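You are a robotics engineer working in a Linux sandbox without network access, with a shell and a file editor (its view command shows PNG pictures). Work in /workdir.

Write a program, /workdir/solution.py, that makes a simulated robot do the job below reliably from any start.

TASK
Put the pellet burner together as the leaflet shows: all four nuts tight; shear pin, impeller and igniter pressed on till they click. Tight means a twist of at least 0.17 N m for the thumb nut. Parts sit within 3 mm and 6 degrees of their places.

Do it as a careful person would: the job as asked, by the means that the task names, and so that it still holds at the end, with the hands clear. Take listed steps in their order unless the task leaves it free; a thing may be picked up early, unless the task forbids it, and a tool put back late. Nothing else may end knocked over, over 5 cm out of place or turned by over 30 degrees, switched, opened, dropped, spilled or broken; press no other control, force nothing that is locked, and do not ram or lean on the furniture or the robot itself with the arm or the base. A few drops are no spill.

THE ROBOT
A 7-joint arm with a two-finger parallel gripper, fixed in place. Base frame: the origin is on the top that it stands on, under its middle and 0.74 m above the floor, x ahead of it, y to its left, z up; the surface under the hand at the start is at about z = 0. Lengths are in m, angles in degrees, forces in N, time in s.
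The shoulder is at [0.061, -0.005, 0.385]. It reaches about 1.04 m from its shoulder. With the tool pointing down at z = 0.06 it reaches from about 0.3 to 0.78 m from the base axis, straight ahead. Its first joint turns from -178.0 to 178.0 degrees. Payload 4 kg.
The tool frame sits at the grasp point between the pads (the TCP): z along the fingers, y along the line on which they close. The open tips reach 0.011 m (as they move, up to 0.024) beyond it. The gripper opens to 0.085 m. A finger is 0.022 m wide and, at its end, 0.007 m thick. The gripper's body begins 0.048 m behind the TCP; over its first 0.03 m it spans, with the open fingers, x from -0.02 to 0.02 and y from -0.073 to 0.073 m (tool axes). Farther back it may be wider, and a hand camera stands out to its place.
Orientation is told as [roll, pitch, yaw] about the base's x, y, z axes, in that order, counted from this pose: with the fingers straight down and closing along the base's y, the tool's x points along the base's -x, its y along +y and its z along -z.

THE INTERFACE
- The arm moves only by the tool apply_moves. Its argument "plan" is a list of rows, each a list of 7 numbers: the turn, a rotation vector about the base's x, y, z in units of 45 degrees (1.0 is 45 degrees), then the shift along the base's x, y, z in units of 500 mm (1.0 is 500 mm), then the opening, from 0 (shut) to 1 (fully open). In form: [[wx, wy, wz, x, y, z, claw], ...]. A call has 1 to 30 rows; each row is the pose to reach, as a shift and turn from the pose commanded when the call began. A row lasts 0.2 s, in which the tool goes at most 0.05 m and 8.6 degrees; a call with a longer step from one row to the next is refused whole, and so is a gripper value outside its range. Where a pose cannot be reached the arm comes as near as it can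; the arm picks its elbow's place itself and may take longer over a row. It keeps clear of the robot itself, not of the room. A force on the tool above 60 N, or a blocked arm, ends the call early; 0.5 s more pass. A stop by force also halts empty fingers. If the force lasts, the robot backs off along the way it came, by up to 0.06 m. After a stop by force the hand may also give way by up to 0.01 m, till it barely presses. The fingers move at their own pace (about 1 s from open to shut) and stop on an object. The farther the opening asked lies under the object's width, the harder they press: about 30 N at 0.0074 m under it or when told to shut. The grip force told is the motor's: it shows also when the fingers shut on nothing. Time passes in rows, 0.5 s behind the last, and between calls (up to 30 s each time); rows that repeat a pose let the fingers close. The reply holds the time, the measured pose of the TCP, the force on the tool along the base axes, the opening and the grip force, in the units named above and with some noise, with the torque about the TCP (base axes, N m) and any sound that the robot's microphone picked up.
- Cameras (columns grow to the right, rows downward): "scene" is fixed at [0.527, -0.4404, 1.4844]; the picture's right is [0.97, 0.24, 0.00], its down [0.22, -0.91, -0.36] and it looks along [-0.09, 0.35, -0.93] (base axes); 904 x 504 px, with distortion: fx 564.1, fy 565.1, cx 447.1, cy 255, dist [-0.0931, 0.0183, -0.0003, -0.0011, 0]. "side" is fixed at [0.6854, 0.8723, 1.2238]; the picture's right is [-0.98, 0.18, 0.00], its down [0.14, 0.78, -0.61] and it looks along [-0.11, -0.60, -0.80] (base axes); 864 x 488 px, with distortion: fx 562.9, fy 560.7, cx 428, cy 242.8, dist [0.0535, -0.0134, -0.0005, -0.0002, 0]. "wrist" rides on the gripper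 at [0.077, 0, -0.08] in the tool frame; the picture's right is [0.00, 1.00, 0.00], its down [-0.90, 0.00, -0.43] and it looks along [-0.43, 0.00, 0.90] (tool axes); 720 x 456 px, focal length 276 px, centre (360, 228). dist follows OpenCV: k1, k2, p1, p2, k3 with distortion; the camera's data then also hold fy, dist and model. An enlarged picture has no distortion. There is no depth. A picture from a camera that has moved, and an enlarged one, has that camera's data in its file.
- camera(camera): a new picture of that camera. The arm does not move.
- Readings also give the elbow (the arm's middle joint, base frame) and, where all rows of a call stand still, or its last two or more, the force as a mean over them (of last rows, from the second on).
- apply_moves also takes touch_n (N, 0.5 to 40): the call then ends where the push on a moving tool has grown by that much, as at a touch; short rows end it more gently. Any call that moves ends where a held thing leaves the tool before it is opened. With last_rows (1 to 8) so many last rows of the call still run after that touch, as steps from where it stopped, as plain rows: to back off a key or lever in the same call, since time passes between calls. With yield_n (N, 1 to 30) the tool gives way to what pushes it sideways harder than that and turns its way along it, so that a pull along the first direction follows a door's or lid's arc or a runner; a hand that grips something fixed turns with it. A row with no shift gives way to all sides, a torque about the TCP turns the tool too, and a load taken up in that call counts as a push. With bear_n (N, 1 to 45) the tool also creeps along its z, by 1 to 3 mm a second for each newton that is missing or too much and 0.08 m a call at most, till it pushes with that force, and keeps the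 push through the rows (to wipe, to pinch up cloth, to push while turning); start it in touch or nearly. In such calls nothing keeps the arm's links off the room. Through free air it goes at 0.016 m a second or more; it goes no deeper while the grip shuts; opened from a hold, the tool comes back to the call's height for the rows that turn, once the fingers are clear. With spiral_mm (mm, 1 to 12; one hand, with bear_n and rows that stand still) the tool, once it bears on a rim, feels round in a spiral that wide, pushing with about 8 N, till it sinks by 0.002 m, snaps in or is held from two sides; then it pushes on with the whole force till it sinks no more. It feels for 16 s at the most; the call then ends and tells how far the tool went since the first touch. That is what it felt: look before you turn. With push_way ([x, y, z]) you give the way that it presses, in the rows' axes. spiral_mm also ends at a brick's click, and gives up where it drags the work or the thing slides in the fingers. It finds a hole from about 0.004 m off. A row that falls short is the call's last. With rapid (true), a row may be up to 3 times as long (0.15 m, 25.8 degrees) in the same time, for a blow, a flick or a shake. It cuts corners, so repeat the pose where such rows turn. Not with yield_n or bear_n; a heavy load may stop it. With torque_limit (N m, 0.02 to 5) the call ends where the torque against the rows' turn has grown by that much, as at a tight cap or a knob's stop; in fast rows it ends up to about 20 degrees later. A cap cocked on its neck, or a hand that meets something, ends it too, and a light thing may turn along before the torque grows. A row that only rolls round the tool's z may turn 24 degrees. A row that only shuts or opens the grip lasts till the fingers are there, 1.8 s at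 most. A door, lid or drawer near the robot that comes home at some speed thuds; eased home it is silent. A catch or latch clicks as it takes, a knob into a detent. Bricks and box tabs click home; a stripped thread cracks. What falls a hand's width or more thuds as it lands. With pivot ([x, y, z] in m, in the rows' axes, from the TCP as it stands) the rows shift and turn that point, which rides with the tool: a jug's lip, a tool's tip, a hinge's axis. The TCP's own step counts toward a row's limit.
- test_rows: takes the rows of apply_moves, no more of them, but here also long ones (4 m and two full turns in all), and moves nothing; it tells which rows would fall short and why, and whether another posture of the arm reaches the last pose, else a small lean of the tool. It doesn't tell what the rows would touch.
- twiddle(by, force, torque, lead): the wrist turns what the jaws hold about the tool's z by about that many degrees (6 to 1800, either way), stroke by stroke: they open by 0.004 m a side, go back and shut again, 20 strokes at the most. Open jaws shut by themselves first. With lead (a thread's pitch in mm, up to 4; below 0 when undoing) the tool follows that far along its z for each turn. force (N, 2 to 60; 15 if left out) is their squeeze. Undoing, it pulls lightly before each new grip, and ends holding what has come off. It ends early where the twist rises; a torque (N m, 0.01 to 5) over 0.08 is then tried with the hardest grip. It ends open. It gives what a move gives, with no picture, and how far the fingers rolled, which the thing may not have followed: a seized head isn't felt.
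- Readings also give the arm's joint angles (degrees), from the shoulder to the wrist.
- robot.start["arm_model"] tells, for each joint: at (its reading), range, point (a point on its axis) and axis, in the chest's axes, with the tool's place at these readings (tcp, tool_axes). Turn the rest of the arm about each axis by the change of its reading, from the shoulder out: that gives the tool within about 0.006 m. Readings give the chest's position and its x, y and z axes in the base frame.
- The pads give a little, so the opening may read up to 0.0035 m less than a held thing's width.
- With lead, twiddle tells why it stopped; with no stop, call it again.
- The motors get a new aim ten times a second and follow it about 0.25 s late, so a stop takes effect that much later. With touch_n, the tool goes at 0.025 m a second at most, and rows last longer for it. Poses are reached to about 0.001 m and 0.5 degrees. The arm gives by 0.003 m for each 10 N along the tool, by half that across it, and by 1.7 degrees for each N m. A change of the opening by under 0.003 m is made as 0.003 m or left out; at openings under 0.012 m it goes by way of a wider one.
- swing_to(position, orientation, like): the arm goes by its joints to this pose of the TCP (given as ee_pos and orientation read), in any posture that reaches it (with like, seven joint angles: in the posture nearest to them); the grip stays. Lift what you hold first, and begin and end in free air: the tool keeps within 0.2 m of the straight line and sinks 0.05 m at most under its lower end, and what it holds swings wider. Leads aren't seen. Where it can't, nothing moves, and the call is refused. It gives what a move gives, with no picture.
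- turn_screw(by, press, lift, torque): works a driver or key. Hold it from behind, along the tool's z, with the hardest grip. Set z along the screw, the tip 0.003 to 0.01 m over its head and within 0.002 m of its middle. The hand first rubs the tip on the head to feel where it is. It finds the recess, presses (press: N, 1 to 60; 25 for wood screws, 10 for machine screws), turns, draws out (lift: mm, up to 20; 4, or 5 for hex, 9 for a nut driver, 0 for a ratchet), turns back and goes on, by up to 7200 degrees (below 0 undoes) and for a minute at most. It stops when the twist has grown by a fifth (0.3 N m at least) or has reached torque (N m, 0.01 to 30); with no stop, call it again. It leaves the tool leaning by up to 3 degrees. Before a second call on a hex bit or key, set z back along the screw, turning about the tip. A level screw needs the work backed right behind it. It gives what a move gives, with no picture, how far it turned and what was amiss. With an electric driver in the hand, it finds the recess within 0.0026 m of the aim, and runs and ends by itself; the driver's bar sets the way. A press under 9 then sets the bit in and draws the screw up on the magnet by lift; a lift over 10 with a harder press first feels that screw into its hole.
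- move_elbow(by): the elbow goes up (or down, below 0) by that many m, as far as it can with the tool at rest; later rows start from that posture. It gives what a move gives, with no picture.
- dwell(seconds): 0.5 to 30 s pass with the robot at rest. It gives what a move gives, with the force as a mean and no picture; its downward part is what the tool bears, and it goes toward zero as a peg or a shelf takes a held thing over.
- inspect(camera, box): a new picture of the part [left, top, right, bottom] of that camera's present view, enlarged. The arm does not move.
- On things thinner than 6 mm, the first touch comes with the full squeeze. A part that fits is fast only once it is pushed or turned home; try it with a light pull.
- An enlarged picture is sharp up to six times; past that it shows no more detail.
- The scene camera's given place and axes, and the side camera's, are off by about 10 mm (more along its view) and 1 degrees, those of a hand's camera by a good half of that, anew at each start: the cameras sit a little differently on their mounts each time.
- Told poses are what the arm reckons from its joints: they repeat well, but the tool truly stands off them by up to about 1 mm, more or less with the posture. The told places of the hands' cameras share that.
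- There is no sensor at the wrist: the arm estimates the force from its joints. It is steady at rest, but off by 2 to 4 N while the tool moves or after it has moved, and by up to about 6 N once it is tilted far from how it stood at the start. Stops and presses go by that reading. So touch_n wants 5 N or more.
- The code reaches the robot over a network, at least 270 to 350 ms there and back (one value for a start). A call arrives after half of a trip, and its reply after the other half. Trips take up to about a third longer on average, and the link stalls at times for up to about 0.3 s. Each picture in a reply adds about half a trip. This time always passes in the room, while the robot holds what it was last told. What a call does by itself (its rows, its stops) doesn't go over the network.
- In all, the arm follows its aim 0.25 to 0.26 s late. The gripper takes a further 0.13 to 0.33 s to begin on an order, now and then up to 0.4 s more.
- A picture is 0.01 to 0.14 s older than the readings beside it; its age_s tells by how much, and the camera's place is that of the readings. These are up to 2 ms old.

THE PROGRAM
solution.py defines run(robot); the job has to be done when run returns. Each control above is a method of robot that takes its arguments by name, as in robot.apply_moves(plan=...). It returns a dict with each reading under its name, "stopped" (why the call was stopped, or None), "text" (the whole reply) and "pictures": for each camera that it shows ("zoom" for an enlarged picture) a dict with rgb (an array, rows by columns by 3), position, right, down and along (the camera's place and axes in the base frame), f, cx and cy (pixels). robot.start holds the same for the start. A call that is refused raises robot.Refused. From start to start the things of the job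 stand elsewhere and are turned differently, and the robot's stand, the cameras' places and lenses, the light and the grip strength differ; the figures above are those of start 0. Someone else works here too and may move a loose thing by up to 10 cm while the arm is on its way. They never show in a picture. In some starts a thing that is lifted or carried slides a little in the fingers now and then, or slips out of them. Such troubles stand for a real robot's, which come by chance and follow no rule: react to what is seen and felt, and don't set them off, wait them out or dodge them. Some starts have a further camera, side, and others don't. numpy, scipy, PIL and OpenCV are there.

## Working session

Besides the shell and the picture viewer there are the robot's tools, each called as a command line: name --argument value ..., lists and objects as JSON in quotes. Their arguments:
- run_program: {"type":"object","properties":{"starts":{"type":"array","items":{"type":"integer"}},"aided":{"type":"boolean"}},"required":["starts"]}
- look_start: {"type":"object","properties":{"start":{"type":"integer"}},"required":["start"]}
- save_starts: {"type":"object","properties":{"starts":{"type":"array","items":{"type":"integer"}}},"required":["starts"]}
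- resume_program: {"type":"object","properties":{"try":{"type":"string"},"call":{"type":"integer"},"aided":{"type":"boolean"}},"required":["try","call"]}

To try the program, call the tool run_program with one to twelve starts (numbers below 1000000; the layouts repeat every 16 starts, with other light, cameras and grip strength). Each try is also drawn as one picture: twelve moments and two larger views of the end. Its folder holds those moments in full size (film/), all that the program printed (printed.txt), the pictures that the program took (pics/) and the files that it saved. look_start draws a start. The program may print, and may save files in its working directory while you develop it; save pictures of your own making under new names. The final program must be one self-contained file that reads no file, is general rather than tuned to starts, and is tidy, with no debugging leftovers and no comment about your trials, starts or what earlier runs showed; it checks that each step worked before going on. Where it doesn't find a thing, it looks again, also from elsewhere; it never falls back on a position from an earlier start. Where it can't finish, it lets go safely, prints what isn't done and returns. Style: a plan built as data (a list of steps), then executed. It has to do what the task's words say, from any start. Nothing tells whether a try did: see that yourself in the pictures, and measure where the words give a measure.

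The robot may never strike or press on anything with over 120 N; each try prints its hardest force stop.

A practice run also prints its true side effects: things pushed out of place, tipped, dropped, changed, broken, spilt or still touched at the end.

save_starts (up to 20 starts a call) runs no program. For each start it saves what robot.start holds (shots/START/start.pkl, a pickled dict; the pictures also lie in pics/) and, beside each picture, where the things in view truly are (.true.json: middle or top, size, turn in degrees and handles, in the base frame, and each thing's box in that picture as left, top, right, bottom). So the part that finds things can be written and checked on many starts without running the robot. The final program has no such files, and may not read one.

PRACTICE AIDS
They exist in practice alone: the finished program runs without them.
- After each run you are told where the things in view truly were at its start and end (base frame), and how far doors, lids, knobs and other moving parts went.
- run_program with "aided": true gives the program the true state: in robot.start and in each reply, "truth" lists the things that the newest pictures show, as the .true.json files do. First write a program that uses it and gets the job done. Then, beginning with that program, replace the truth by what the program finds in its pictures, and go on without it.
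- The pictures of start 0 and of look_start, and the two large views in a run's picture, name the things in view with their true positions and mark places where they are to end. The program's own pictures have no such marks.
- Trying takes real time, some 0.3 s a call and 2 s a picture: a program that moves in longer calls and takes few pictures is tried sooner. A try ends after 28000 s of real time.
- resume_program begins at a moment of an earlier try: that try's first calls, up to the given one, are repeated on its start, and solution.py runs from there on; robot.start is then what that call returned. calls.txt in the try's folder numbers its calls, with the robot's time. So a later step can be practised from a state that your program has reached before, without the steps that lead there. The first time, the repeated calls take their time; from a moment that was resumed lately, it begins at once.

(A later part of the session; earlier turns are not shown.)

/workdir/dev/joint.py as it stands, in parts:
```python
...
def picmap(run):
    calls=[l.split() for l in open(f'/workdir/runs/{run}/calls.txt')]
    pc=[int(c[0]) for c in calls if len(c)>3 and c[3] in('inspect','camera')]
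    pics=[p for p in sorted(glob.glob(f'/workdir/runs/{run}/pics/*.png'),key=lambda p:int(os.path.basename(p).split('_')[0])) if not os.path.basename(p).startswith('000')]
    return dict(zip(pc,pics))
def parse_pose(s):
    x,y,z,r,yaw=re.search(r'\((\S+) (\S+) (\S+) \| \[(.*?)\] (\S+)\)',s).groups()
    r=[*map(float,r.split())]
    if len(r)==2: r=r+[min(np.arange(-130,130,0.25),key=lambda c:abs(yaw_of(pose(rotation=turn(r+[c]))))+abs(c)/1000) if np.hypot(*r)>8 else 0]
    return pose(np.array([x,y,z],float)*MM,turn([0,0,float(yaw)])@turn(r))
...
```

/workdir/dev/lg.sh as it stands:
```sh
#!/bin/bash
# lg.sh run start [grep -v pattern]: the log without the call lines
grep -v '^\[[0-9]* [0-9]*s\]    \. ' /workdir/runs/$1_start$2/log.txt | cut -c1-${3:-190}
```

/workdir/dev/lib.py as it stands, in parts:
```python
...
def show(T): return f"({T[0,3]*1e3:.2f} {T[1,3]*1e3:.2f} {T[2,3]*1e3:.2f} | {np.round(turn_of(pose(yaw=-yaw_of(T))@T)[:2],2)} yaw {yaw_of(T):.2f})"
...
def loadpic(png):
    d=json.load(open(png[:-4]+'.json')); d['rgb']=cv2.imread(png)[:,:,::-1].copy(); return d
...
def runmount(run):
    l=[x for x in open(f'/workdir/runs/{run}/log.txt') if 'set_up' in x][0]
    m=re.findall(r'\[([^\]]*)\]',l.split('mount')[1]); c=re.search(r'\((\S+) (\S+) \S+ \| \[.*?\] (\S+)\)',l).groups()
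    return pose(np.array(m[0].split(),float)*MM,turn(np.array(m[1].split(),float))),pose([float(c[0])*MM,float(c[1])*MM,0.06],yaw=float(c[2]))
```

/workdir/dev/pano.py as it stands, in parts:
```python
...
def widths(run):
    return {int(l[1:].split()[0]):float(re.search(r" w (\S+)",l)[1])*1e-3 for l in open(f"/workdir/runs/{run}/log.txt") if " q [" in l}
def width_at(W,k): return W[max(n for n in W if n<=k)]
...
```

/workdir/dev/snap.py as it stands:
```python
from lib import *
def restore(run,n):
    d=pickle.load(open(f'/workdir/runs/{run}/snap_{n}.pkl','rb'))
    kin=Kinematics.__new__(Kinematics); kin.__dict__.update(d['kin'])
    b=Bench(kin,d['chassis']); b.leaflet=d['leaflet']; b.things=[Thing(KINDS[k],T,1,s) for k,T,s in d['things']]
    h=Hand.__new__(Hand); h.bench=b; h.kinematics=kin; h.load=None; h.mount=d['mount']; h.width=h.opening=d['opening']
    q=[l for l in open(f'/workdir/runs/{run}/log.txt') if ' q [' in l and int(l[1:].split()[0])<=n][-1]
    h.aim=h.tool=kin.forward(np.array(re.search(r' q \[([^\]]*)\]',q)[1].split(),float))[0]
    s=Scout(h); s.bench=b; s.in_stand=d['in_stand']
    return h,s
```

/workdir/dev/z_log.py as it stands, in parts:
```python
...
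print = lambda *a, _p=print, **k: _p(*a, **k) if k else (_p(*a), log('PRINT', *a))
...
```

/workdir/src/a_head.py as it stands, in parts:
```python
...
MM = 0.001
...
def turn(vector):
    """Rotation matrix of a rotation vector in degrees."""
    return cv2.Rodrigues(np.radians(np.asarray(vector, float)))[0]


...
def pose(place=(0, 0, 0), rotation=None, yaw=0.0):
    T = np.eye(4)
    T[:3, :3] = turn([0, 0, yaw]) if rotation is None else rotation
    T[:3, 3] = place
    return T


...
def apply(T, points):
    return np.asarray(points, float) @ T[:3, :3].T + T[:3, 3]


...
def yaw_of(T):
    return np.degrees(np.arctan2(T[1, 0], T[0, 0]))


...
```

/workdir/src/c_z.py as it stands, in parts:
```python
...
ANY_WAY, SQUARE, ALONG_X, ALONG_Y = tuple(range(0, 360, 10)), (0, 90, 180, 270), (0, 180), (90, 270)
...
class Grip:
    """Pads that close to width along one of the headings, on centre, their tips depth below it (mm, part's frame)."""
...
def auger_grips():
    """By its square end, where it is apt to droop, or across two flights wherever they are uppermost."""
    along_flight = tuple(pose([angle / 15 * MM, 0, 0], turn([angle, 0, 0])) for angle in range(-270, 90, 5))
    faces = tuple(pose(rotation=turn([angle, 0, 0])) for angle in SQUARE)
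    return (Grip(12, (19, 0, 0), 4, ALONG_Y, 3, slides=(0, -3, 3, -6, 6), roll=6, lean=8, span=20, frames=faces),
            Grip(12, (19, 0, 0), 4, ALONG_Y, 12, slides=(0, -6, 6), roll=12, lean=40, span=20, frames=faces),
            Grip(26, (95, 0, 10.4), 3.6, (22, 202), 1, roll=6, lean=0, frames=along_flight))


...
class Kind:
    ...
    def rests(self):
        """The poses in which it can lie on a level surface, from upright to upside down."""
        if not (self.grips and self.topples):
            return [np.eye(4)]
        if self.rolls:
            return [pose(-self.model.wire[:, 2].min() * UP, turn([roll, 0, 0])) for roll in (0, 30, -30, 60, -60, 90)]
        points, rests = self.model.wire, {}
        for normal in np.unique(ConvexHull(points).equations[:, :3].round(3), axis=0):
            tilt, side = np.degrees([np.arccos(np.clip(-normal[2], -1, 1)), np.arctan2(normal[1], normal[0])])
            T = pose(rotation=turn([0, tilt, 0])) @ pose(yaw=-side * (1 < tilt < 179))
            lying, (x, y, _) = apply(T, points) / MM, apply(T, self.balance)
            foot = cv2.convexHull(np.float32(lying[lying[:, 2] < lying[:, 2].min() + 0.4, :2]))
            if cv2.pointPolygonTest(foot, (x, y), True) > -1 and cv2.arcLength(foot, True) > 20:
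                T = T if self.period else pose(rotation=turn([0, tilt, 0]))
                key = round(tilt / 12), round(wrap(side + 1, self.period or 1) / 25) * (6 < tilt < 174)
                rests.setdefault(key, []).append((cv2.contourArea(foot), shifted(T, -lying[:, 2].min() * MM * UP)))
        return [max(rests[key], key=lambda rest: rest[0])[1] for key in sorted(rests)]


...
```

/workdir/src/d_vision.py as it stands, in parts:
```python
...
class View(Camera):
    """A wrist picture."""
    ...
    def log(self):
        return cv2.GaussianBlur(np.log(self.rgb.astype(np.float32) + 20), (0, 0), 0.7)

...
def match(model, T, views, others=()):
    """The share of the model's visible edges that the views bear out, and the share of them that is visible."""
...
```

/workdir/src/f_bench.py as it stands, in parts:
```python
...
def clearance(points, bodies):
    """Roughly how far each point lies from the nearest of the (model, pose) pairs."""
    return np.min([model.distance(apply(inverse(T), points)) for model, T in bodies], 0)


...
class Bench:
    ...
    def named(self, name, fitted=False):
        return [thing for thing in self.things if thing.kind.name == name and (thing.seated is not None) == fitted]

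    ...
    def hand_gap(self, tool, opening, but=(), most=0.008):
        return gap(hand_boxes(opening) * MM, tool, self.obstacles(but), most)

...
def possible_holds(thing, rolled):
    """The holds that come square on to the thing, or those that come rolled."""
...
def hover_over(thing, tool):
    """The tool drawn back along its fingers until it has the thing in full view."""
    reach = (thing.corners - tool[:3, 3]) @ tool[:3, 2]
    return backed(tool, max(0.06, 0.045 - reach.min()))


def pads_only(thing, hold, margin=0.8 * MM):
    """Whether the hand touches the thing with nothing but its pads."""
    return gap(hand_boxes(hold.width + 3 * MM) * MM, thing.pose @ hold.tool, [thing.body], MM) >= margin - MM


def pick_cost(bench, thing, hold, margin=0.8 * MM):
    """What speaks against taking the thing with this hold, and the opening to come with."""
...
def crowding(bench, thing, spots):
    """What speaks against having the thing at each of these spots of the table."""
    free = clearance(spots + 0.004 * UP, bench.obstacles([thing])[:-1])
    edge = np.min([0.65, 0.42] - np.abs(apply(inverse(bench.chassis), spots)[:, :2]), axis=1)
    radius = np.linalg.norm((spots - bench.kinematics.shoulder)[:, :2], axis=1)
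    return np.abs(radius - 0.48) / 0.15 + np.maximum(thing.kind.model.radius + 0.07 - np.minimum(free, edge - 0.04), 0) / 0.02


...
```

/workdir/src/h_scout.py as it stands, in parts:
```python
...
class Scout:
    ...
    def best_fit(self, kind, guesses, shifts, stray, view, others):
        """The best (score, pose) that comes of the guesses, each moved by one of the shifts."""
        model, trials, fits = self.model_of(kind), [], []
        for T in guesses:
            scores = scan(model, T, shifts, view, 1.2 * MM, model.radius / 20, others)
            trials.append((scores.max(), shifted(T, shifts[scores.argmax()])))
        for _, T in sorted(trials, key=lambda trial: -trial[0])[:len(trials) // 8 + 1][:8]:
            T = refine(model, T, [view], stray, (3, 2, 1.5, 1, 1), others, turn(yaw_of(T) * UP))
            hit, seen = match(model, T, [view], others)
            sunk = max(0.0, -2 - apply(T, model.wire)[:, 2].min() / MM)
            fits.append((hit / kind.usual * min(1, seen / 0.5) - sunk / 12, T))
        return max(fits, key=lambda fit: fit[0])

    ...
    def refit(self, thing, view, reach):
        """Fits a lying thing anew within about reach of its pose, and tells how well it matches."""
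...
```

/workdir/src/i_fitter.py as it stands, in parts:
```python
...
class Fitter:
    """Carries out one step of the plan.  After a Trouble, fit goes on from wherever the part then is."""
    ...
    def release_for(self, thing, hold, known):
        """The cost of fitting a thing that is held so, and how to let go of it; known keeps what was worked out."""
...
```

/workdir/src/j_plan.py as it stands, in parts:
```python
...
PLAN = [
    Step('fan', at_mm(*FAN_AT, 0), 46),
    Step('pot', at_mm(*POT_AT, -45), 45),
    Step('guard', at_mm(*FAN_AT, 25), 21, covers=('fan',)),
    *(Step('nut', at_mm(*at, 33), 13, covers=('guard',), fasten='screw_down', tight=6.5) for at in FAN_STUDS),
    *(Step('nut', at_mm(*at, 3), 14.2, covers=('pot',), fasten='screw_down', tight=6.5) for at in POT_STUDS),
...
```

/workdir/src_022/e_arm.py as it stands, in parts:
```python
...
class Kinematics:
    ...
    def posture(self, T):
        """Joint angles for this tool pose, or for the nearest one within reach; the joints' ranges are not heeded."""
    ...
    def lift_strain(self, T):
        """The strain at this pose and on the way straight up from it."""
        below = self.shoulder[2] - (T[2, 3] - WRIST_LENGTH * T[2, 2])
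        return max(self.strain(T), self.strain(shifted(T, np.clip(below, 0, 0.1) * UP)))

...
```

View /tmp/m.png

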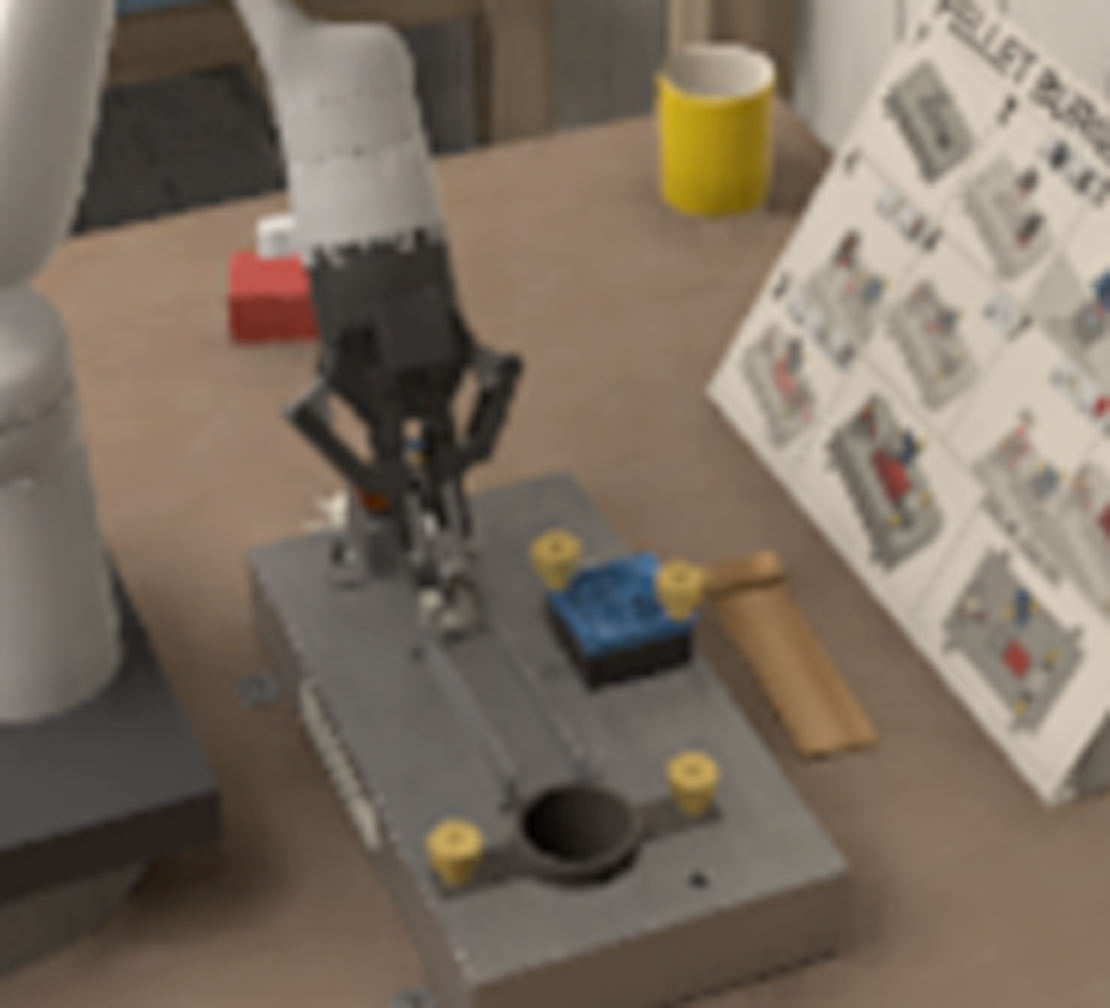

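```bash
cat > /tmp/b.py <<'E'
import sys; sys.path.insert(0,'/workdir/dev')
from fp import *
run='024_start68'; h,s=restore(run,743); b=s.bench
f=Fitter(s,[x for x in PLAN if x.part=='auger'][0]); th=b.named('auger')[0]
for l in ["(175.8 391.7 14.0 | [-17.2  -0.2] 122.5)","(203.2 497.6 13.8 | [-15.4  -0.1] -150.2)"]:
  th.pose=parse_pose(l); print(show(th.pose))
  known={}
  for hold in sorted(possible_holds(th,False),key=lambda h:h.cost):
    c,rel=f.release_for(th,hold,known); p=pick_cost(b,th,hold)[0]
    tool=th.pose@hold.coming; hv=hover_over(th,tool); K=b.kinematics
    if np.isfinite(c) and hold.width>.02: print(f"x {hold.tool[0,3]*1e3:.0f} roll {np.degrees(np.arctan2(hold.tool[1,2],-hold.tool[2,2])):.0f} yaw {yaw_of(hold.tool):.0f} cost {hold.cost:.1f} seat {c:.1f} {rel and rel.drop} pick {p:.1f} strain {K.lift_strain(tool):.1f} {K.lift_strain(hv):.1f} q {K.posture(tool).round(0)} pads {pads_only(th,hold)} gap {b.hand_gap(tool,.033,[th])*1e3:.1f}")
E
cd /workdir/dev && python /tmp/b.py | head -70; cat augers.py | head -40
```

```text
(175.80 391.70 14.00 | [-17.2  -0.2] yaw 122.53)
x 95 roll -5 yaw 112 cost 1.9 seat 0.9 0 pick inf strain 1.1 0.5 q [ 96.  53.   0. 115.  85.  20.  55.] pads True gap 8.0
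x 95 roll -5 yaw -68 cost 1.9 seat 2.4 4 pick inf strain 1.4 0.6 q [  96.   53.    0.  115.   85.   20. -125.] pads True gap 8.0
x 94 roll -10 yaw 112 cost 2.1 seat 0.7 4 pick inf strain 1.7 0.9 q [100.  55.   0. 116.  96.  25.  41.] pads True gap 8.0
x 94 roll -10 yaw -68 cost 2.1 seat 2.2 4 pick inf strain 2.5 1.2 q [ 100.   55.    0.  116.   96.   25. -139.] pads True gap 8.0
x 94 roll -15 yaw -67 cost 2.3 seat 2.4 4 pick inf strain inf 2.1 q [ 103.   57.    0.  118.  101.   31. -148.] pads True gap 8.0
x 94 roll -15 yaw 113 cost 2.3 seat 0.8 4 pick inf strain inf 1.3 q [103.  57.   0. 118. 101.  31.  32.] pads True gap 8.0
x 94 roll -20 yaw 113 cost 2.6 seat 1.0 6 pick inf strain inf 1.5 q [107.  59.   0. 118. 103.  37.  26.] pads True gap 8.0
x 94 roll -20 yaw -67 cost 2.6 seat 2.7 6 pick inf strain inf 2.8 q [ 107.   59.    0.  118.  103.   37. -154.] pads True gap 8.0
x 93 roll -25 yaw 114 cost 2.8 seat 1.2 8 pick inf strain inf 1.5 q [110.  62.   0. 118. 103.  42.  21.] pads True gap 7.6
x 93 roll -25 yaw -66 cost 2.8 seat 3.0 8 pick inf strain inf 3.3 q [ 110.   62.    0.  118.  103.   42. -159.] pads True gap 7.6
x 93 roll -30 yaw -65 cost 3.0 seat 3.3 10 pick inf strain inf 3.7 q [ 113.   65.    0.  118.  102.   48. -163.] pads True gap 5.9
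x 93 roll -30 yaw 115 cost 3.0 seat 1.5 10 pick inf strain inf 1.5 q [113.  65.   0. 118. 102.  48.  17.] pads True gap 2.0
x 93 roll -35 yaw 116 cost 3.2 seat 1.8 12 pick inf strain inf 1.4 q [116.  69.   0. 117. 101.  53.  15.] pads True gap -10.8
x 93 roll -35 yaw -64 cost 3.2 seat 3.6 12 pick inf strain inf 3.9 q [ 116.   69.    0.  117.  101.   53. -165.] pads True gap 4.3
(203.20 497.60 13.80 | [-15.4  -0.1] yaw -150.19)
x 95 roll -5 yaw 112 cost 1.9 seat 0.9 0 pick inf strain inf 1.3 q [  71.   52.    0.  121. -113.   17.    3.] pads True gap 8.0
x 95 roll -5 yaw -68 cost 1.9 seat 2.4 4 pick inf strain inf 3.7 q [  71.   52.    0.  121. -113.   17. -177.] pads True gap 8.0
x 94 roll -10 yaw 112 cost 2.1 seat 0.7 4 pick inf strain inf inf q [  67.   53.    0.  124. -123.   24.   17.] pads True gap 8.0
x 94 roll -10 yaw -68 cost 2.1 seat 2.2 4 pick inf strain inf inf q [  67.   53.    0.  124. -123.   24. -163.] pads True gap 8.0
x 94 roll -15 yaw 113 cost 2.3 seat 0.8 4 pick inf strain inf inf q [  64.   56.    0.  126. -127.   32.   25.] pads True gap 8.0
x 94 roll -15 yaw -67 cost 2.3 seat 2.4 4 pick inf strain inf inf q [  64.   56.    0.  126. -127.   32. -155.] pads True gap 8.0
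x 94 roll -20 yaw 113 cost 2.5 seat 1.0 6 pick inf strain inf inf q [  60.   59.    0.  128. -128.   39.   31.] pads True gap 8.0
x 94 roll -20 yaw -67 cost 2.5 seat 2.7 6 pick inf strain inf inf q [  60.   59.    0.  128. -128.   39. -149.] pads True gap 8.0
x 93 roll -25 yaw -66 cost 2.7 seat 3.0 8 pick inf strain inf inf q [  56.   62.    0.  129. -127.   46. -144.] pads True gap 7.7
x 93 roll -25 yaw 114 cost 2.7 seat 1.2 8 pick inf strain inf inf q [  56.   62.    0.  129. -127.   46.   36.] pads True gap 7.7
x 93 roll -30 yaw -65 cost 2.9 seat 3.3 10 pick inf strain inf inf q [  53.   66.    0.  129. -124.   53. -141.] pads True gap 6.1
x 93 roll -30 yaw 115 cost 2.9 seat 1.5 10 pick inf strain inf inf q [  53.   66.    0.  129. -124.   53.   39.] pads True gap 6.1
x 93 roll -35 yaw 116 cost 3.1 seat 1.8 12 pick inf strain inf inf q [  49.   70.    0.  128. -121.   58.   42.] pads True gap -6.7
x 93 roll -35 yaw -64 cost 3.1 seat 3.6 12 pick inf strain inf inf q [  49.   70.    0.  128. -121.   58. -138.] pads True gap 4.5
x 92 roll -40 yaw 118 cost 3.3 seat 2.0 12 pick inf strain inf inf q [  46.   74.    0.  127. -118.   63.   45.] pads True gap -19.1
x 92 roll -40 yaw -62 cost 3.3 seat 3.8 12 pick inf strain inf inf q [  46.   74.    0.  127. -118.   63. -135.] pads True gap 3.1
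import re,glob,sys,numpy as np
for d in sorted(glob.glob('/workdir/runs/01[6789]_*')+glob.glob('/workdir/runs/02*_*')):
    try: L=open(d+'/log.txt').read().split('\n')
    except OSError: continue
    out=[]; on=False; g=0
    for l in L:
        m=re.search(r' g (\d+)',l)
        if m: g=max(g,int(m[1])) if on else 0
        if 'FIT' in l: on='FIT auger' in l
        if not on: continue
        m=re.search(r'== auger hold \((\S+) (\S+) (\S+) \| (\[[^\]]*\]) (\S+)\) w (\d+)',l)
        if m: out.append(f"| w{m[6]}"+(f" x{float(m[1]):.0f} {m[4].replace(' ','')}" if m[6]=='12' else ''))
        m=re.search(r'gauge d\[[^\]]*\] r\[([^\]]*)\]',l)
        if m: out.append('%.0f'%np.linalg.norm(np.array(m[1].split(),float)))
        if 'lay_aside' in l: out.append('P')
        if 'check sits' in l: out.append('OK')
        if 'PRINT' in l and 'left' in l: out.append('DROP')
        if g and out: G=g
    if out: print(d.split('/')[-1],'g',G,' '.join(out)[:170])
```

```bash
cd /workdir && python dev/augers.py; echo; grep -h "refit auger" runs/02[0-4]_*/log.txt | grep -E "auger (0\.9|1\.)[0-9]+ \([-0-9. ]+ 1[34]\.[0-9] \|" | sed -E 's/.*\| \[ *([-0-9.]+).*/\1/' | sort -n | tr '\n' ' '; for k in 66 67; do echo; echo == $k; dev/lg.sh 024 $k 170 | awk '/FIT auger/{f=1} /FIT pin/{f=0} f'; done
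```

```text
016_start10 g 38 | w26 1 0 OK
016_start3 g 35 | w26 0 0 OK OK
016_start5 g 34 | w26 1 1 OK OK
016_start8 g 34 | w26 | w26 | w26 | w26 | w26 | w26 | w26 0 0 3 0 DROP | w12 x16 [180.-0.] | w26 0 P | w26 0 1 OK
017_start0 g 30 | w26 1 0 OK
017_start10 g 38 | w26 1 0 OK
017_start5 g 34 | w26 1 0 OK
017_start6 g 36 | w26 1 1 OK
017_start8 g 34 | w26 0 P | w12 x19 [6.0.] 1 P | w12 x19 [6.0.] 0 P | w12 x21 [0.5.] | w12 x19 [6.0.] 1 P | w12 x19 [6.0.] 0 P | w12 x19 [6.0.] 0 P | w12 x19 [6.0.] 0 P | w26 0 2 1 OK
017_start9 g 31 | w12 x26 [0.-25.] 1 4 0 | w26 0 0 OK
019_start19 g 41 | w26 2 DROP | w26 | w26 0 P | w26 1 2 OK
019_start20 g 30 | w26 0 0 OK
019_start22 g 29 | w26 1 0 OK
019_start23 g 34 | w26 1 1 OK
019_start25 g 36 | w12 x28 [0.-30.] 15 P | w12 x28 [-6.8-29.8-1.8] 21 P | w26 0 1 OK
019_start27 g 28 | w26 1 0 OK
019_start28 g 27 | w26 1 1 OK
019_start29 g 36 | w26 1 1 OK
019_start30 g 34 | w26 1 0 OK
019_start31 g 33 | w26 2 2 0 OK
020_start16 g 43 | w26 0 0 OK
020_start17 g 45 | w26 1 0 OK
020_start18 g 27 | w26 0 2 1 OK
020_start21 g 27 | w26 1 0 OK
020_start24 g 34 | w26 | w26 0 P | w26 0 P | w26 1 P | w26 1 P | w26 1 P | w12 x26 [0.-25.] 0 9 P | w26 1 1 OK
020_start26 g 38 | w26 1 0 OK
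020_start32 g 38 | w12 x16 [0.0.] 0 4 0 OK
020_start33 g 33 | w26 1 0 OK
020_start34 g 43 | w26 0 1 OK
020_start35 g 39 | w26 1 0 OK
020_start36 g 26 | w26 1 0 OK
020_start37 g 45 | w26 1 0 OK
022_start38 g 43 | w26 2 0 OK
022_start39 g 44 | w26 1 1 OK
022_start40 g 46 | w26 | w26 1 P | w26 | w26 9 P | w26 1 2 OK
022_start41 g 37 | w12 x26 [0.-25.] 15 P | w12 x26 [-6.5-24.8-1.4] 0 10 5 DROP
022_start42 g 34 | w26 1 2 OK
022_start43 g 30 | w26 2 1 OK
022_start44 g 28 | w26 1 0 OK
022_start45 g 38 | w26 1 0 OK
022_start46 g 43 | w26 2 0 OK
022_start47 g 42 | w26 0 0 OK
022_start48 g 26 | w26 1 0 OK
022_start49 g 40 | w26 1 1 OK
023_start51 g 27 | w26 1 0 OK
023_start52 g 31 | w26 1 | w26 1 DROP | w26 1 1 OK
023_start54 g 28 | w26 1 1 OK OK
023_start55 g 29 | w26 1 1 OK
023_start56 g 32 | w26 | w26 0 P | w26 1 0 OK
023_start57 g 31 | w26 1
024_start58 g 45 | w26 2 0 OK
024_start59 g 27 | w26 2 0 OK
024_start60 g 40 | w26 3 0 OK
024_start61 g 40 | w26 2 0 OK
024_start62 g 41 | w26 1 1 OK
024_start63 g 33 | w26 0 1 OK
024_start64 g 44 | w26 2 0 OK
024_start65 g 35 | w26 1 0 OK
024_start66 g 32 | w26 | w26 | w26 | w26 | w26 1 P | w26 0 1 OK
024_start67 g 39 | w26 2 DROP | w12 x13 [6.0.] 0 | w26 | w26 | w26 1 1 OK
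024_start68 g 34 | w26 | w26 | w26 0 P | w26 0 P | w12 x15 [6.5-24.81.4] 1 P | w26 | w26 | w26 | w12 x19 [-180.0.]
024_start69 g 40 | w26 1 0 OK

-165.6 -165.2 -135.4 -131.7 -25. -17.2 -15.8 -15.7 -15.7 -15.4 -15.3 -15. -14.9 -14.7 -14.5 -14.5 -14.3 -14.1 -14.1 -13.9 -13.5 -13.5 -13.4 -13.4 -13.2 -13.2 -13.2 -13.1 -1. -0.4 -0.3 0. 0.4 0.5 1.3 1.5 12.5 12.9 13.5 13.6 14. 14.1 14.6 15. 15. 15. 15.3 15.3 46.7 47.8 163.7 164.6 
== 66
[838 1619s] FIT auger snap 838
[838 1619s] choose == auger hold (94.3 5.4 30.5 | [-3.8 -9.3 -0.3] -67.7) w 26 cost 1.1 open 40 cpu 2
[844 1634s] refit auger 1.09 (537.5 64.2 18.9 | [12.4 -0.7] 132.3) d[ 0.61 -0.19  0.71] r[ 0.54 -0.88  0.09]  
[848 1643s] PRINT auger: the auger did not come up
[851 1646s] refit auger 0.74 (553.4 76.1 60.1 | [61.8  1.3 -0.8] 135.6) d[15.51 11.98  1.91] r[-35.71  34.42   2.66]  
[851 1646s] FIT bearing snap 851
[857 1663s] sight_seat d[-0.51  0.36  0.25] r[ 0.    0.   -0.04] mouth [0. 0.] m [0.66 0.63] 
[858 1663s] check sits bearing 1.04 (-64.1 -17.4 -0.2 | [0.4 0.4] 0.5) d[-0.2   0.35 -0.21] r[0.53 0.01 0.  ]  
[858 1663s] FIT motor snap 858
[859 1663s] check sits motor 0.99 (-145.6 -18.2 -1.6 | [ 0.1 -0.2] 0.2) d[-0.49 -0.5  -1.71] r[-0.16 -0.19  0.  ]  
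[859 1663s] FIT auger snap 859
[859 1663s] choose == auger hold (92.0 21.9 21.9 | [-19.7 -40.5  -7.3] -60.3) w 26 cost 1.7 open 40 
[863 1680s] refit auger 0.72 (550.2 106.6 54.6 | [-101.9    4.2    5.2] 135.1) d[-3.24 30.55 -5.49] r[ 115.6  -115.55   10.34]  
[863 1680s] PRINT auger: the auger needs another hold
[863 1680s] FIT auger snap 863
[863 1680s] choose == auger hold (78.0 -29.9 -8.0 | [110.1  35.1 -68.3] 32.6) w 26 cost 1.3 open 40 cpu 4
[867 1690s] refit auger 0.68 (481.7 174.2 29.8 | [-161.     0.5    3.2] -42.8) d[-68.47  67.57 -24.75] r[ -55.94  -65.01 -151.55]  
[867 1690s] PRINT auger: the auger needs another hold
[867 1690s] FIT auger snap 867
[867 1690s] choose == auger hold (82.7 -2.7 -30.9 | [178.    0.1  -7.2] 67.9) w 26 cost 1.6 open 40 cpu 2
[871 1710s] refit auger 0.38 (481.7 174.2 29.8 | [-161.     0.5    3.2] -42.8) d[0. 0. 0.] r[0. 0. 0.]  
[879 1721s] refit rest 1.26 (447.6 140.3 -0.6 | [0.9 0.8] -52.0) d[-2.6  -1.1  -0.74] r[ 1.38 -0.33  0.76]  
[882 1733s] refit auger 1.06 (560.5 88.0 14.2 | [164.6  -0. ] 135.7) d[ 23.99 -30.61  -0.69] r[-117.8   114.68   -0.64]  
[882 1733s] look_round [541.32 119.06  26.58] cpu 9
[882 1733s] PRINT auger: the auger was not where it had been
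[882 1733s] FIT auger snap 882
[882 1733s] choose == auger hold (83.3 2.7 -30.9 | [-178.    -0.1   -7.2] 67.9) w 26 cost 1.4 open 40 cpu 4
[886 1747s] refit auger 0.99 (560.0 87.8 13.6 | [163.7  -0. ] 135.7) d[-0.53 -0.28 -0.52] r[ 0.67 -0.63 -0.  ]  
[891 1757s] gauge d[1.81 0.71 0.23] r[-0.08  0.15  1.2 ] m [0.64 0.66]  
[897 1775s] sink by 28.0 -> -63.6 off [-232.42  498.12] 
[900 1778s] refit auger 1.00 (19.1 565.6 13.7 | [-165.2   -0. ] -28.1) d[-2.54 -4.17  0.38] r[12.9  -7.24  1.91]  
[900 1778s] lay_aside  cpu 2
[900 1778s] choose == auger hold (81.3 -13.1 -28.1 | [166.8   3.  -34. ] 66.0) w 26 cost 1.4 open 40 cpu 2
[905 1788s] refit auger 0.97 (19.4 565.8 13.7 | [-165.6   -0.    -0.2] -28.1) d[ 0.35  0.22 -0.07] r[-0.33  0.12 -0.03]  
[910 1797s] gauge d[0.22 0.14 0.6 ] r[-0.08  0.06  0.03] m [0.62 0.7 ]  
[916 1808s] gauge d[-0.45 -0.07  0.55] r[-0.06 -0.46 -0.28] m [0.66 0.71]  
[917 1808s] sight_seat d[ 0.58  0.51 -0.45] r[ 0.   0.  -0.2] mouth [0. 0.] m [0.49 0.34] 
[919 1812s] sink by 11.7 -> 7.6 off [-0.47  0.04] 
[922 1814s] check sits auger 1.06 (-103.8 -17.3 18.5 | [179.4  -0. ] 0.8) d[-0.52  1.53  0.26] r[-0.5   0.36  0.  ]  

== 67
[731 1479s] FIT auger snap 731
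[731 1479s] choose == auger hold (94.7 2.7 30.9 | [-1.9 -4.6] -67.9) w 26 cost 1.2 open 40 
[737 1492s] refit auger 1.09 (469.8 -448.4 14.6 | [ 0.4 -0.2] -93.2) d[ 1.03 -0.17 -2.46] r[-0.82 -0.05 -0.01]  
[742 1501s] gauge d[3.73 1.32 0.56] r[-0.18  0.23  2.31] m [0.65 0.71]  
[744 1505s] PRINT auger: a swing was stopped: the held thing left the tool; the commanded pose is now the measured one
[747 1509s] refit auger 0.36 (473.7 -435.5 172.2 | [ 0.5 -0.3] -95.2) d[0. 0. 0.] r[0. 0. 0.]  
[754 1518s] refit spreader 1.06 (313.3 -664.6 -0.2 | [0.  0.5] 2.0) d[-0.83  0.89 -0.42] r[ 0.89  0.24 -0.01]  
[754 1518s] refit funnel 0.47 (374.0 -481.4 -1.0 | [-0.  1.] 48.7) d[0. 0. 0.] r[0. 0. 0.]  
[757 1526s] refit auger 1.08 (408.2 -434.3 14.2 | [15.  -0.2] -108.6) d[ 0.94 -1.24  2.25] r[ -3.82 -13.86  -0.08]  
[757 1526s] refit auger 1.08 (408.2 -434.3 14.2 | [15.  -0.2] -108.6) d[ 3.18 -2.49  5.89] r[ -3.96 -14.14  -2.99]  
[757 1526s] look_round [ 466.34 -516.43  172.59] cpu 5
[757 1526s] FIT bearing snap 757
[761 1533s] sight_seat d[0.03 0.51 0.38] r[ 0.    0.   -0.01] mouth [0. 0.] m [0.71 0.71] 
[762 1533s] check sits bearing 1.17 (-64.2 -17.2 0.6 | [-0.6 -0.3] 179.6) d[0.3  0.49 0.48] r[ 0.26 -0.54 -0.  ]  
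[762 1533s] FIT motor snap 762
[763 1533s] check sits motor 1.01 (-146.5 -18.4 -0.6 | [ 0.1 -0.2] 0.1) d[-0.87  0.89 -0.81] r[-0.3  -0.06  0.  ]  
[763 1533s] FIT auger snap 763
[763 1533s] choose == auger hold (13.0 2.2 20.6 | [6. 0.] 180.0) w 12 cost 4.6 open 27 cpu 8
[767 1550s] refit auger 1.10 (407.7 -434.8 14.3 | [14.6 -0.3] -108.7) d[-0.49 -0.56  0.12] r[ 0.03  0.44 -0.08]  
[772 1560s] gauge d[-0.27 -0.25 -0.35] r[ 0.03 -0.1   0.03] m [0.71 0.54]  
[776 1566s] refit auger 0.30 (407.7 -434.8 107.5 | [ 8.6 -0.6] -108.7) d[0. 0. 0.] r[-0. -0. -0.]  
[783 1574s] refit spreader 1.04 (313.9 -664.7 0.0 | [-0.6  0.6] 2.0) d[ 0.65 -0.18  0.25] r[-0.67  0.15  0.01]  
[783 1574s] refit stand 1.05 (210.5 -604.6 -0.3 | [-0.1 -0.2] -121.5) d[-0.47  0.45 -0.13] r[0.12 0.06 0.01]  
[783 1574s] refit funnel 1.11 (351.7 -471.7 -0.3 | [0.5 0. ] 65.0) d[-5.29  5.33 -0.43] r[0.16 0.33 8.46]  
[786 1583s] refit auger 0.72 (479.1 -431.3 18.1 | [89.7  1.9 -1.9] -123.0) d[-3.6  -3.28  0.67] r[-47.98 -75.38  -0.41]  
[786 1583s] look_round [ 381.65 -511.84  108.34] cpu 5
[786 1583s] choose == auger hold (90.3 29.1 10.6 | [-41.4 -57.2 -24.2] -40.2) w 26 cost 1.8 open 40 cpu 3
[790 1596s] refit auger 0.61 (479.1 -431.3 18.1 | [89.7  1.9 -1.9] -123.0) d[0. 0. 0.] r[0. 0. 0.]  
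[798 1607s] refit spreader 1.08 (313.6 -664.7 -0.1 | [-0.3  0.5] 2.0) d[-0.38  0.05 -0.11] r[ 0.33 -0.12 -0.  ]  
[798 1607s] refit funnel 1.04 (351.8 -471.8 0.1 | [0.1 0. ] 64.9) d[ 0.08 -0.1   0.35] r[-0.19 -0.36 -0.13]  
[800 1614s] refit auger 0.66 (474.0 -437.3 15.4 | [-159.2    0.     0.2] -122.6) d[ 6.1   6.11 -0.9 ] r[ 84.73 134.9    0.74]  
[800 1614s] look_round [ 434.91 -499.42   14.66] cpu 5
[800 1614s] PRINT auger: the auger was not where it had been
[800 1614s] FIT auger snap 800
[800 1614s] choose == auger hold (81.7 -10.6 -29.1 | [170.1   1.9 -27.7] 66.7) w 26 cost 1.0 open 40 cpu 2
[804 1624s] refit auger 1.15 (475.2 -427.8 14.3 | [46.7 -0. ] -123.1) d[ 1.21  9.56 -1.14] r[ 83.59 129.43  -0.02]  
[804 1624s] PRINT auger: the auger needs another hold
[804 1624s] FIT auger snap 804
[804 1624s] choose == auger hold (93.0 15.5 26.8 | [-12.  -27.5  -2.9] -65.0) w 26 cost 1.7 open 40 cpu 2
[809 1633s] refit auger 1.15 (475.1 -427.8 14.8 | [47.8  0.1] -123.1) d[-0.13  0.    0.56] r[-0.51 -0.98 -0.03]  
[814 1643s] gauge d[-0.26 -0.34  0.33] r[ 0.14 -0.42 -0.29] m [0.7  0.75]  
[819 1652s] gauge d[-0.19 -0.11  0.3 ] r[ 0.27 -1.04 -0.12] m [0.73 0.73]  
[820 1652s] sight_seat d[ 0.94 -0.17 -0.19] r[0.   0.   0.01] mouth [0. 0.] m [0.65 0.32] 
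[823 1658s] sink by 9.2 -> 10.4 off [0.46 0.63] 
[826 1661s] check sits auger 1.13 (-105.0 -18.4 18.6 | [-0.  -0.1] 0.8) d[-0.08  1.9   0.25] r[-0.16  0.03  0.  ]  
```

```bash
cd /workdir && cp -r src src_024 && dev/ed.sh <<'E'
sub('src/c_z.py','''    """By its square end, where it is apt to droop, or across two flights wherever they are uppermost."""''',
'''    """Across two flights wherever they are uppermost or, as a last resort, by its square end, where it is apt to droop."""''')
sub('src/c_z.py','''    return (Grip(12, (19, 0, 0), 4, ALONG_Y, 3, slides=(0, -3, 3, -6, 6), roll=6, lean=8, span=20, frames=faces),
            Grip(12, (19, 0, 0), 4, ALONG_Y, 12, slides=(0, -6, 6), roll=12, lean=40, span=20, frames=faces),
            Grip(26, (95, 0, 10.4), 3.6, (22, 202), 1, roll=6, lean=0, frames=along_flight))''',
'''    return (Grip(26, (95, 0, 10.4), 3.6, (22, 202), 1, roll=6, lean=0, frames=along_flight),
            Grip(12, (19, 0, 0), 4, ALONG_Y, 35, slides=(0, -6, 6), roll=12, lean=40, span=20, frames=faces))''')
sub('src/c_z.py','''for roll in (0, 30, -30, 60, -60, 90)]''','''for roll in (15, -15, 45, -45, 75, -75)]''')
sub('src/f_bench.py','''    return np.abs(radius - 0.48) / 0.15 + np.maximum(thing.kind.model.radius + 0.07 - np.minimum(free, edge - 0.04), 0) / 0.02''',
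'''    lacking = np.maximum([thing.kind.model.radius + 0.07 - free, 1.5 * thing.kind.model.radius + 0.1 - edge], 0)
    return np.abs(radius - 0.48) / 0.15 + lacking[0] / 0.02 + lacking[1] / 0.012''')
sub('src/h_scout.py','''            sunk = max(0.0, -2 - apply(T, model.wire)[:, 2].min() / MM)
            fits.append((hit / kind.usual * min(1, seen / 0.5) - sunk / 12, T))''',
'''            points = apply(T, model.wire)
            sunk, afloat = -points[:, 2].min() / MM, min(points[:, 2].min(), clearance(points[::4], others).min()) / MM
            fits.append((hit / kind.usual * min(1, seen / 0.5) - max(0, sunk - 2) / 12 - max(0, afloat - 8) / 30, T))''')
E
cat > dev/t67.py <<'E'
from fp import *
for run,snap,ns in (('024_start66',838,(851,863,867,871,882,886)),('024_start67',731,(757,767,786,790,800,804)),('024_start68',716,(722,729,743))):
    mount,ch=runmount(run); pm=picmap(run); W=widths(run)
    for l in open(f'/workdir/runs/{run}/log.txt'):
        m=re.match(r'\[(\d+) \d+s\] refit auger (\d\.\d+).*\) d\[(.*?)\] r\[(.*?)\]',l)
        if not m or int(m[1]) not in ns: continue
        n=int(m[1]); h,s=restore(run,snap); b=s.bench; th=b.named('auger')[0]; T=parse_pose(l)
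        d,r=(np.array(x.split(),float) for x in (m[3],m[4]))
        th.pose=pose(T[:3,3]-d*MM,turn(r).T@T[:3,:3]); T0=th.pose
        if n>770 and run[-1]=='7': b.named('funnel')[0].pose=pose([.3517,-.4717,0],yaw=65)
        v=View(loadpic(pm[n]),mount,width_at(W,n)); t0=time.time()
        sc=s.refit(th,v,12*MM); print(run[-2:],n,m[2],'from',show(T0),'->',round(sc,2),show(th.pose),round(time.time()-t0,1))
E
cd dev && python t67.py
```

```text
66 851 0.74 from (537.89 64.12 58.19 | [12.24 -0.5 ] yaw 132.30) -> 0.26 (537.89 64.12 58.19 | [12.24 -0.5 ] yaw 132.30) 1.8
66 863 0.72 from (553.44 76.05 60.09 | [61.79  1.32] yaw 135.54) -> 0.41 (553.44 76.05 60.09 | [61.79  1.32] yaw 135.54) 1.7
66 867 0.68 from (550.17 106.63 54.55 | [-101.94    4.2 ] yaw 135.06) -> 0.65 (535.86 127.69 19.55 | [70.43 -7.08] yaw 139.26) 1.8
66 871 0.38 from (481.70 174.20 29.80 | [-161.      0.53] yaw -42.78) -> 0.39 (481.70 174.20 29.80 | [-161.      0.53] yaw -42.78) 1.4
66 882 1.06 from (536.51 118.61 14.89 | [0.2  0.42] yaw 135.90) -> 1.06 (560.53 88.03 14.23 | [164.77   0.  ] yaw 135.75) 0.7
66 886 0.99 from (560.53 88.08 14.12 | [164.62   0.  ] yaw 135.70) -> 0.99 (559.99 87.78 13.65 | [163.77  -0.01] yaw 135.75) 0.9
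67 757 1.08 from (407.26 -433.06 11.95 | [ 0.64 -0.98] yaw -108.40) -> 1.1 (408.16 -434.31 14.12 | [15.13 -0.19] yaw -108.58) 0.7
67 757 1.08 from (405.02 -431.81 8.31 | [ 0.32 -0.57] yaw -105.52) -> 1.11 (408.16 -434.30 14.12 | [15.08 -0.19] yaw -108.58) 0.6
67 767 1.10 from (408.19 -434.24 14.18 | [15.03 -0.18] yaw -108.66) -> 1.0 (407.56 -434.76 14.13 | [13.43 -0.43] yaw -108.62) 0.6
67 786 0.72 from (482.70 -428.02 17.43 | [ 0.37 -0.24] yaw -124.64) -> 0.72 (479.13 -431.32 18.11 | [89.64  1.89] yaw -122.99) 1.3
67 790 0.61 from (479.10 -431.30 18.10 | [89.7  1.9] yaw -123.01) -> 0.63 (478.62 -430.95 15.38 | [86.47  1.24] yaw -122.99) 1.3
67 800 0.66 from (467.90 -443.41 16.30 | [0.11 0.54] yaw -121.76) -> 0.62 (478.55 -430.48 18.00 | [82.74  2.22] yaw -122.68) 1.3
67 804 1.15 from (473.99 -437.36 15.44 | [-159.22    0.02] yaw -122.63) -> 1.15 (475.26 -427.81 14.27 | [46.74 -0.04] yaw -123.12) 0.6
68 722 1.13 from (420.09 -43.10 14.13 | [12.95 -0.03] yaw 80.17) -> 1.13 (420.36 -43.15 14.09 | [15.31  0.04] yaw 80.24) 0.7
68 729 0.52 from (420.00 -43.10 48.90 | [15.3 -0. ] yaw 80.20) -> 0.19 (420.00 -43.10 48.90 | [15.3 -0. ] yaw 80.20) 1.4
68 743 1.17 from (416.90 -40.81 16.66 | [-0.92  1.12] yaw 81.10) -> 1.17 (416.31 -41.10 14.53 | [-13.21   0.14] yaw 80.89) 0.7
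```

```bash
cd /workdir; ls; ls src dev; wc -l src/*.py; cat dev/build.sh; cat dev/ed.sh
```

```text
__pycache__
dev
pics
runs
shots
solution.py
src
src_019
src_022
src_024
start0
dev:
augers.py
base.py
build.sh
cal.pkl
cal.py
ch1.pkl
ch1.py
ch2.pkl
ch2.py
ch3.pkl
ch3.py
dbg1.py
det.pkl
det.py
det2.py
drift.py
ed.sh
entries.py
fallen.py
fp.py
fp2.py
fp3.py
geo.py
glare.py
joint.py
kin.py
leads.py
lg.sh
lib.py
mont.py
none.py
none2.py
none3.py
none4.py
obst.py
one.py
ortho.py
pano.py
parts.pkl
parts1.py
parts2.py
parts3.py
parts4.py
parts5.py
plan.py
refit_test.py
rest_test.py
shapefit.py
smoke.py
snap.py
sub.py
t.py
t24.py
t24b.py
t24c.py
t41.py
t41b.py
t41c.py
t41d.py
t67.py
twist.py
verify.py
z_log.py
z_mix.py
z_nonuts.py
z_nutexp.py
z_short.py
z_small.py
z_survey.py
z_torque.py
z_which.py
z_zdrop.py

src:
a_head.py
b_shapes.py
c_parts.py
c_z.py
d_vision.py
d_w_search.py
e_arm.py
f_bench.py
g_hand.py
h_scout.py
i_fitter.py
j_plan.py
    86 src/a_head.py
   122 src/b_shapes.py
   177 src/c_parts.py
   104 src/c_z.py
   288 src/d_vision.py
    74 src/d_w_search.py
   208 src/e_arm.py
   377 src/f_bench.py
   136 src/g_hand.py
   326 src/h_scout.py
   436 src/i_fitter.py
   107 src/j_plan.py
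  2441 total
#!/bin/bash
# usage: build.sh [extra dev file ...]   concatenates src/[a-y]_*.py (+ extras) into solution.py
cd /workdir
python - "$@" <<'PY'
import glob,sys
files=sorted(glob.glob('src/[a-y]_*.py'))+sys.argv[1:]
open('solution.py','w').write('\n\n\n'.join(open(f).read().strip('\n') for f in files)+'\n')
PY
python -m py_compile solution.py && wc -l solution.py
#!/bin/bash
# runs an edit script from stdin
cd /workdir/dev; (echo "from sub import *"; cat) | python -
```

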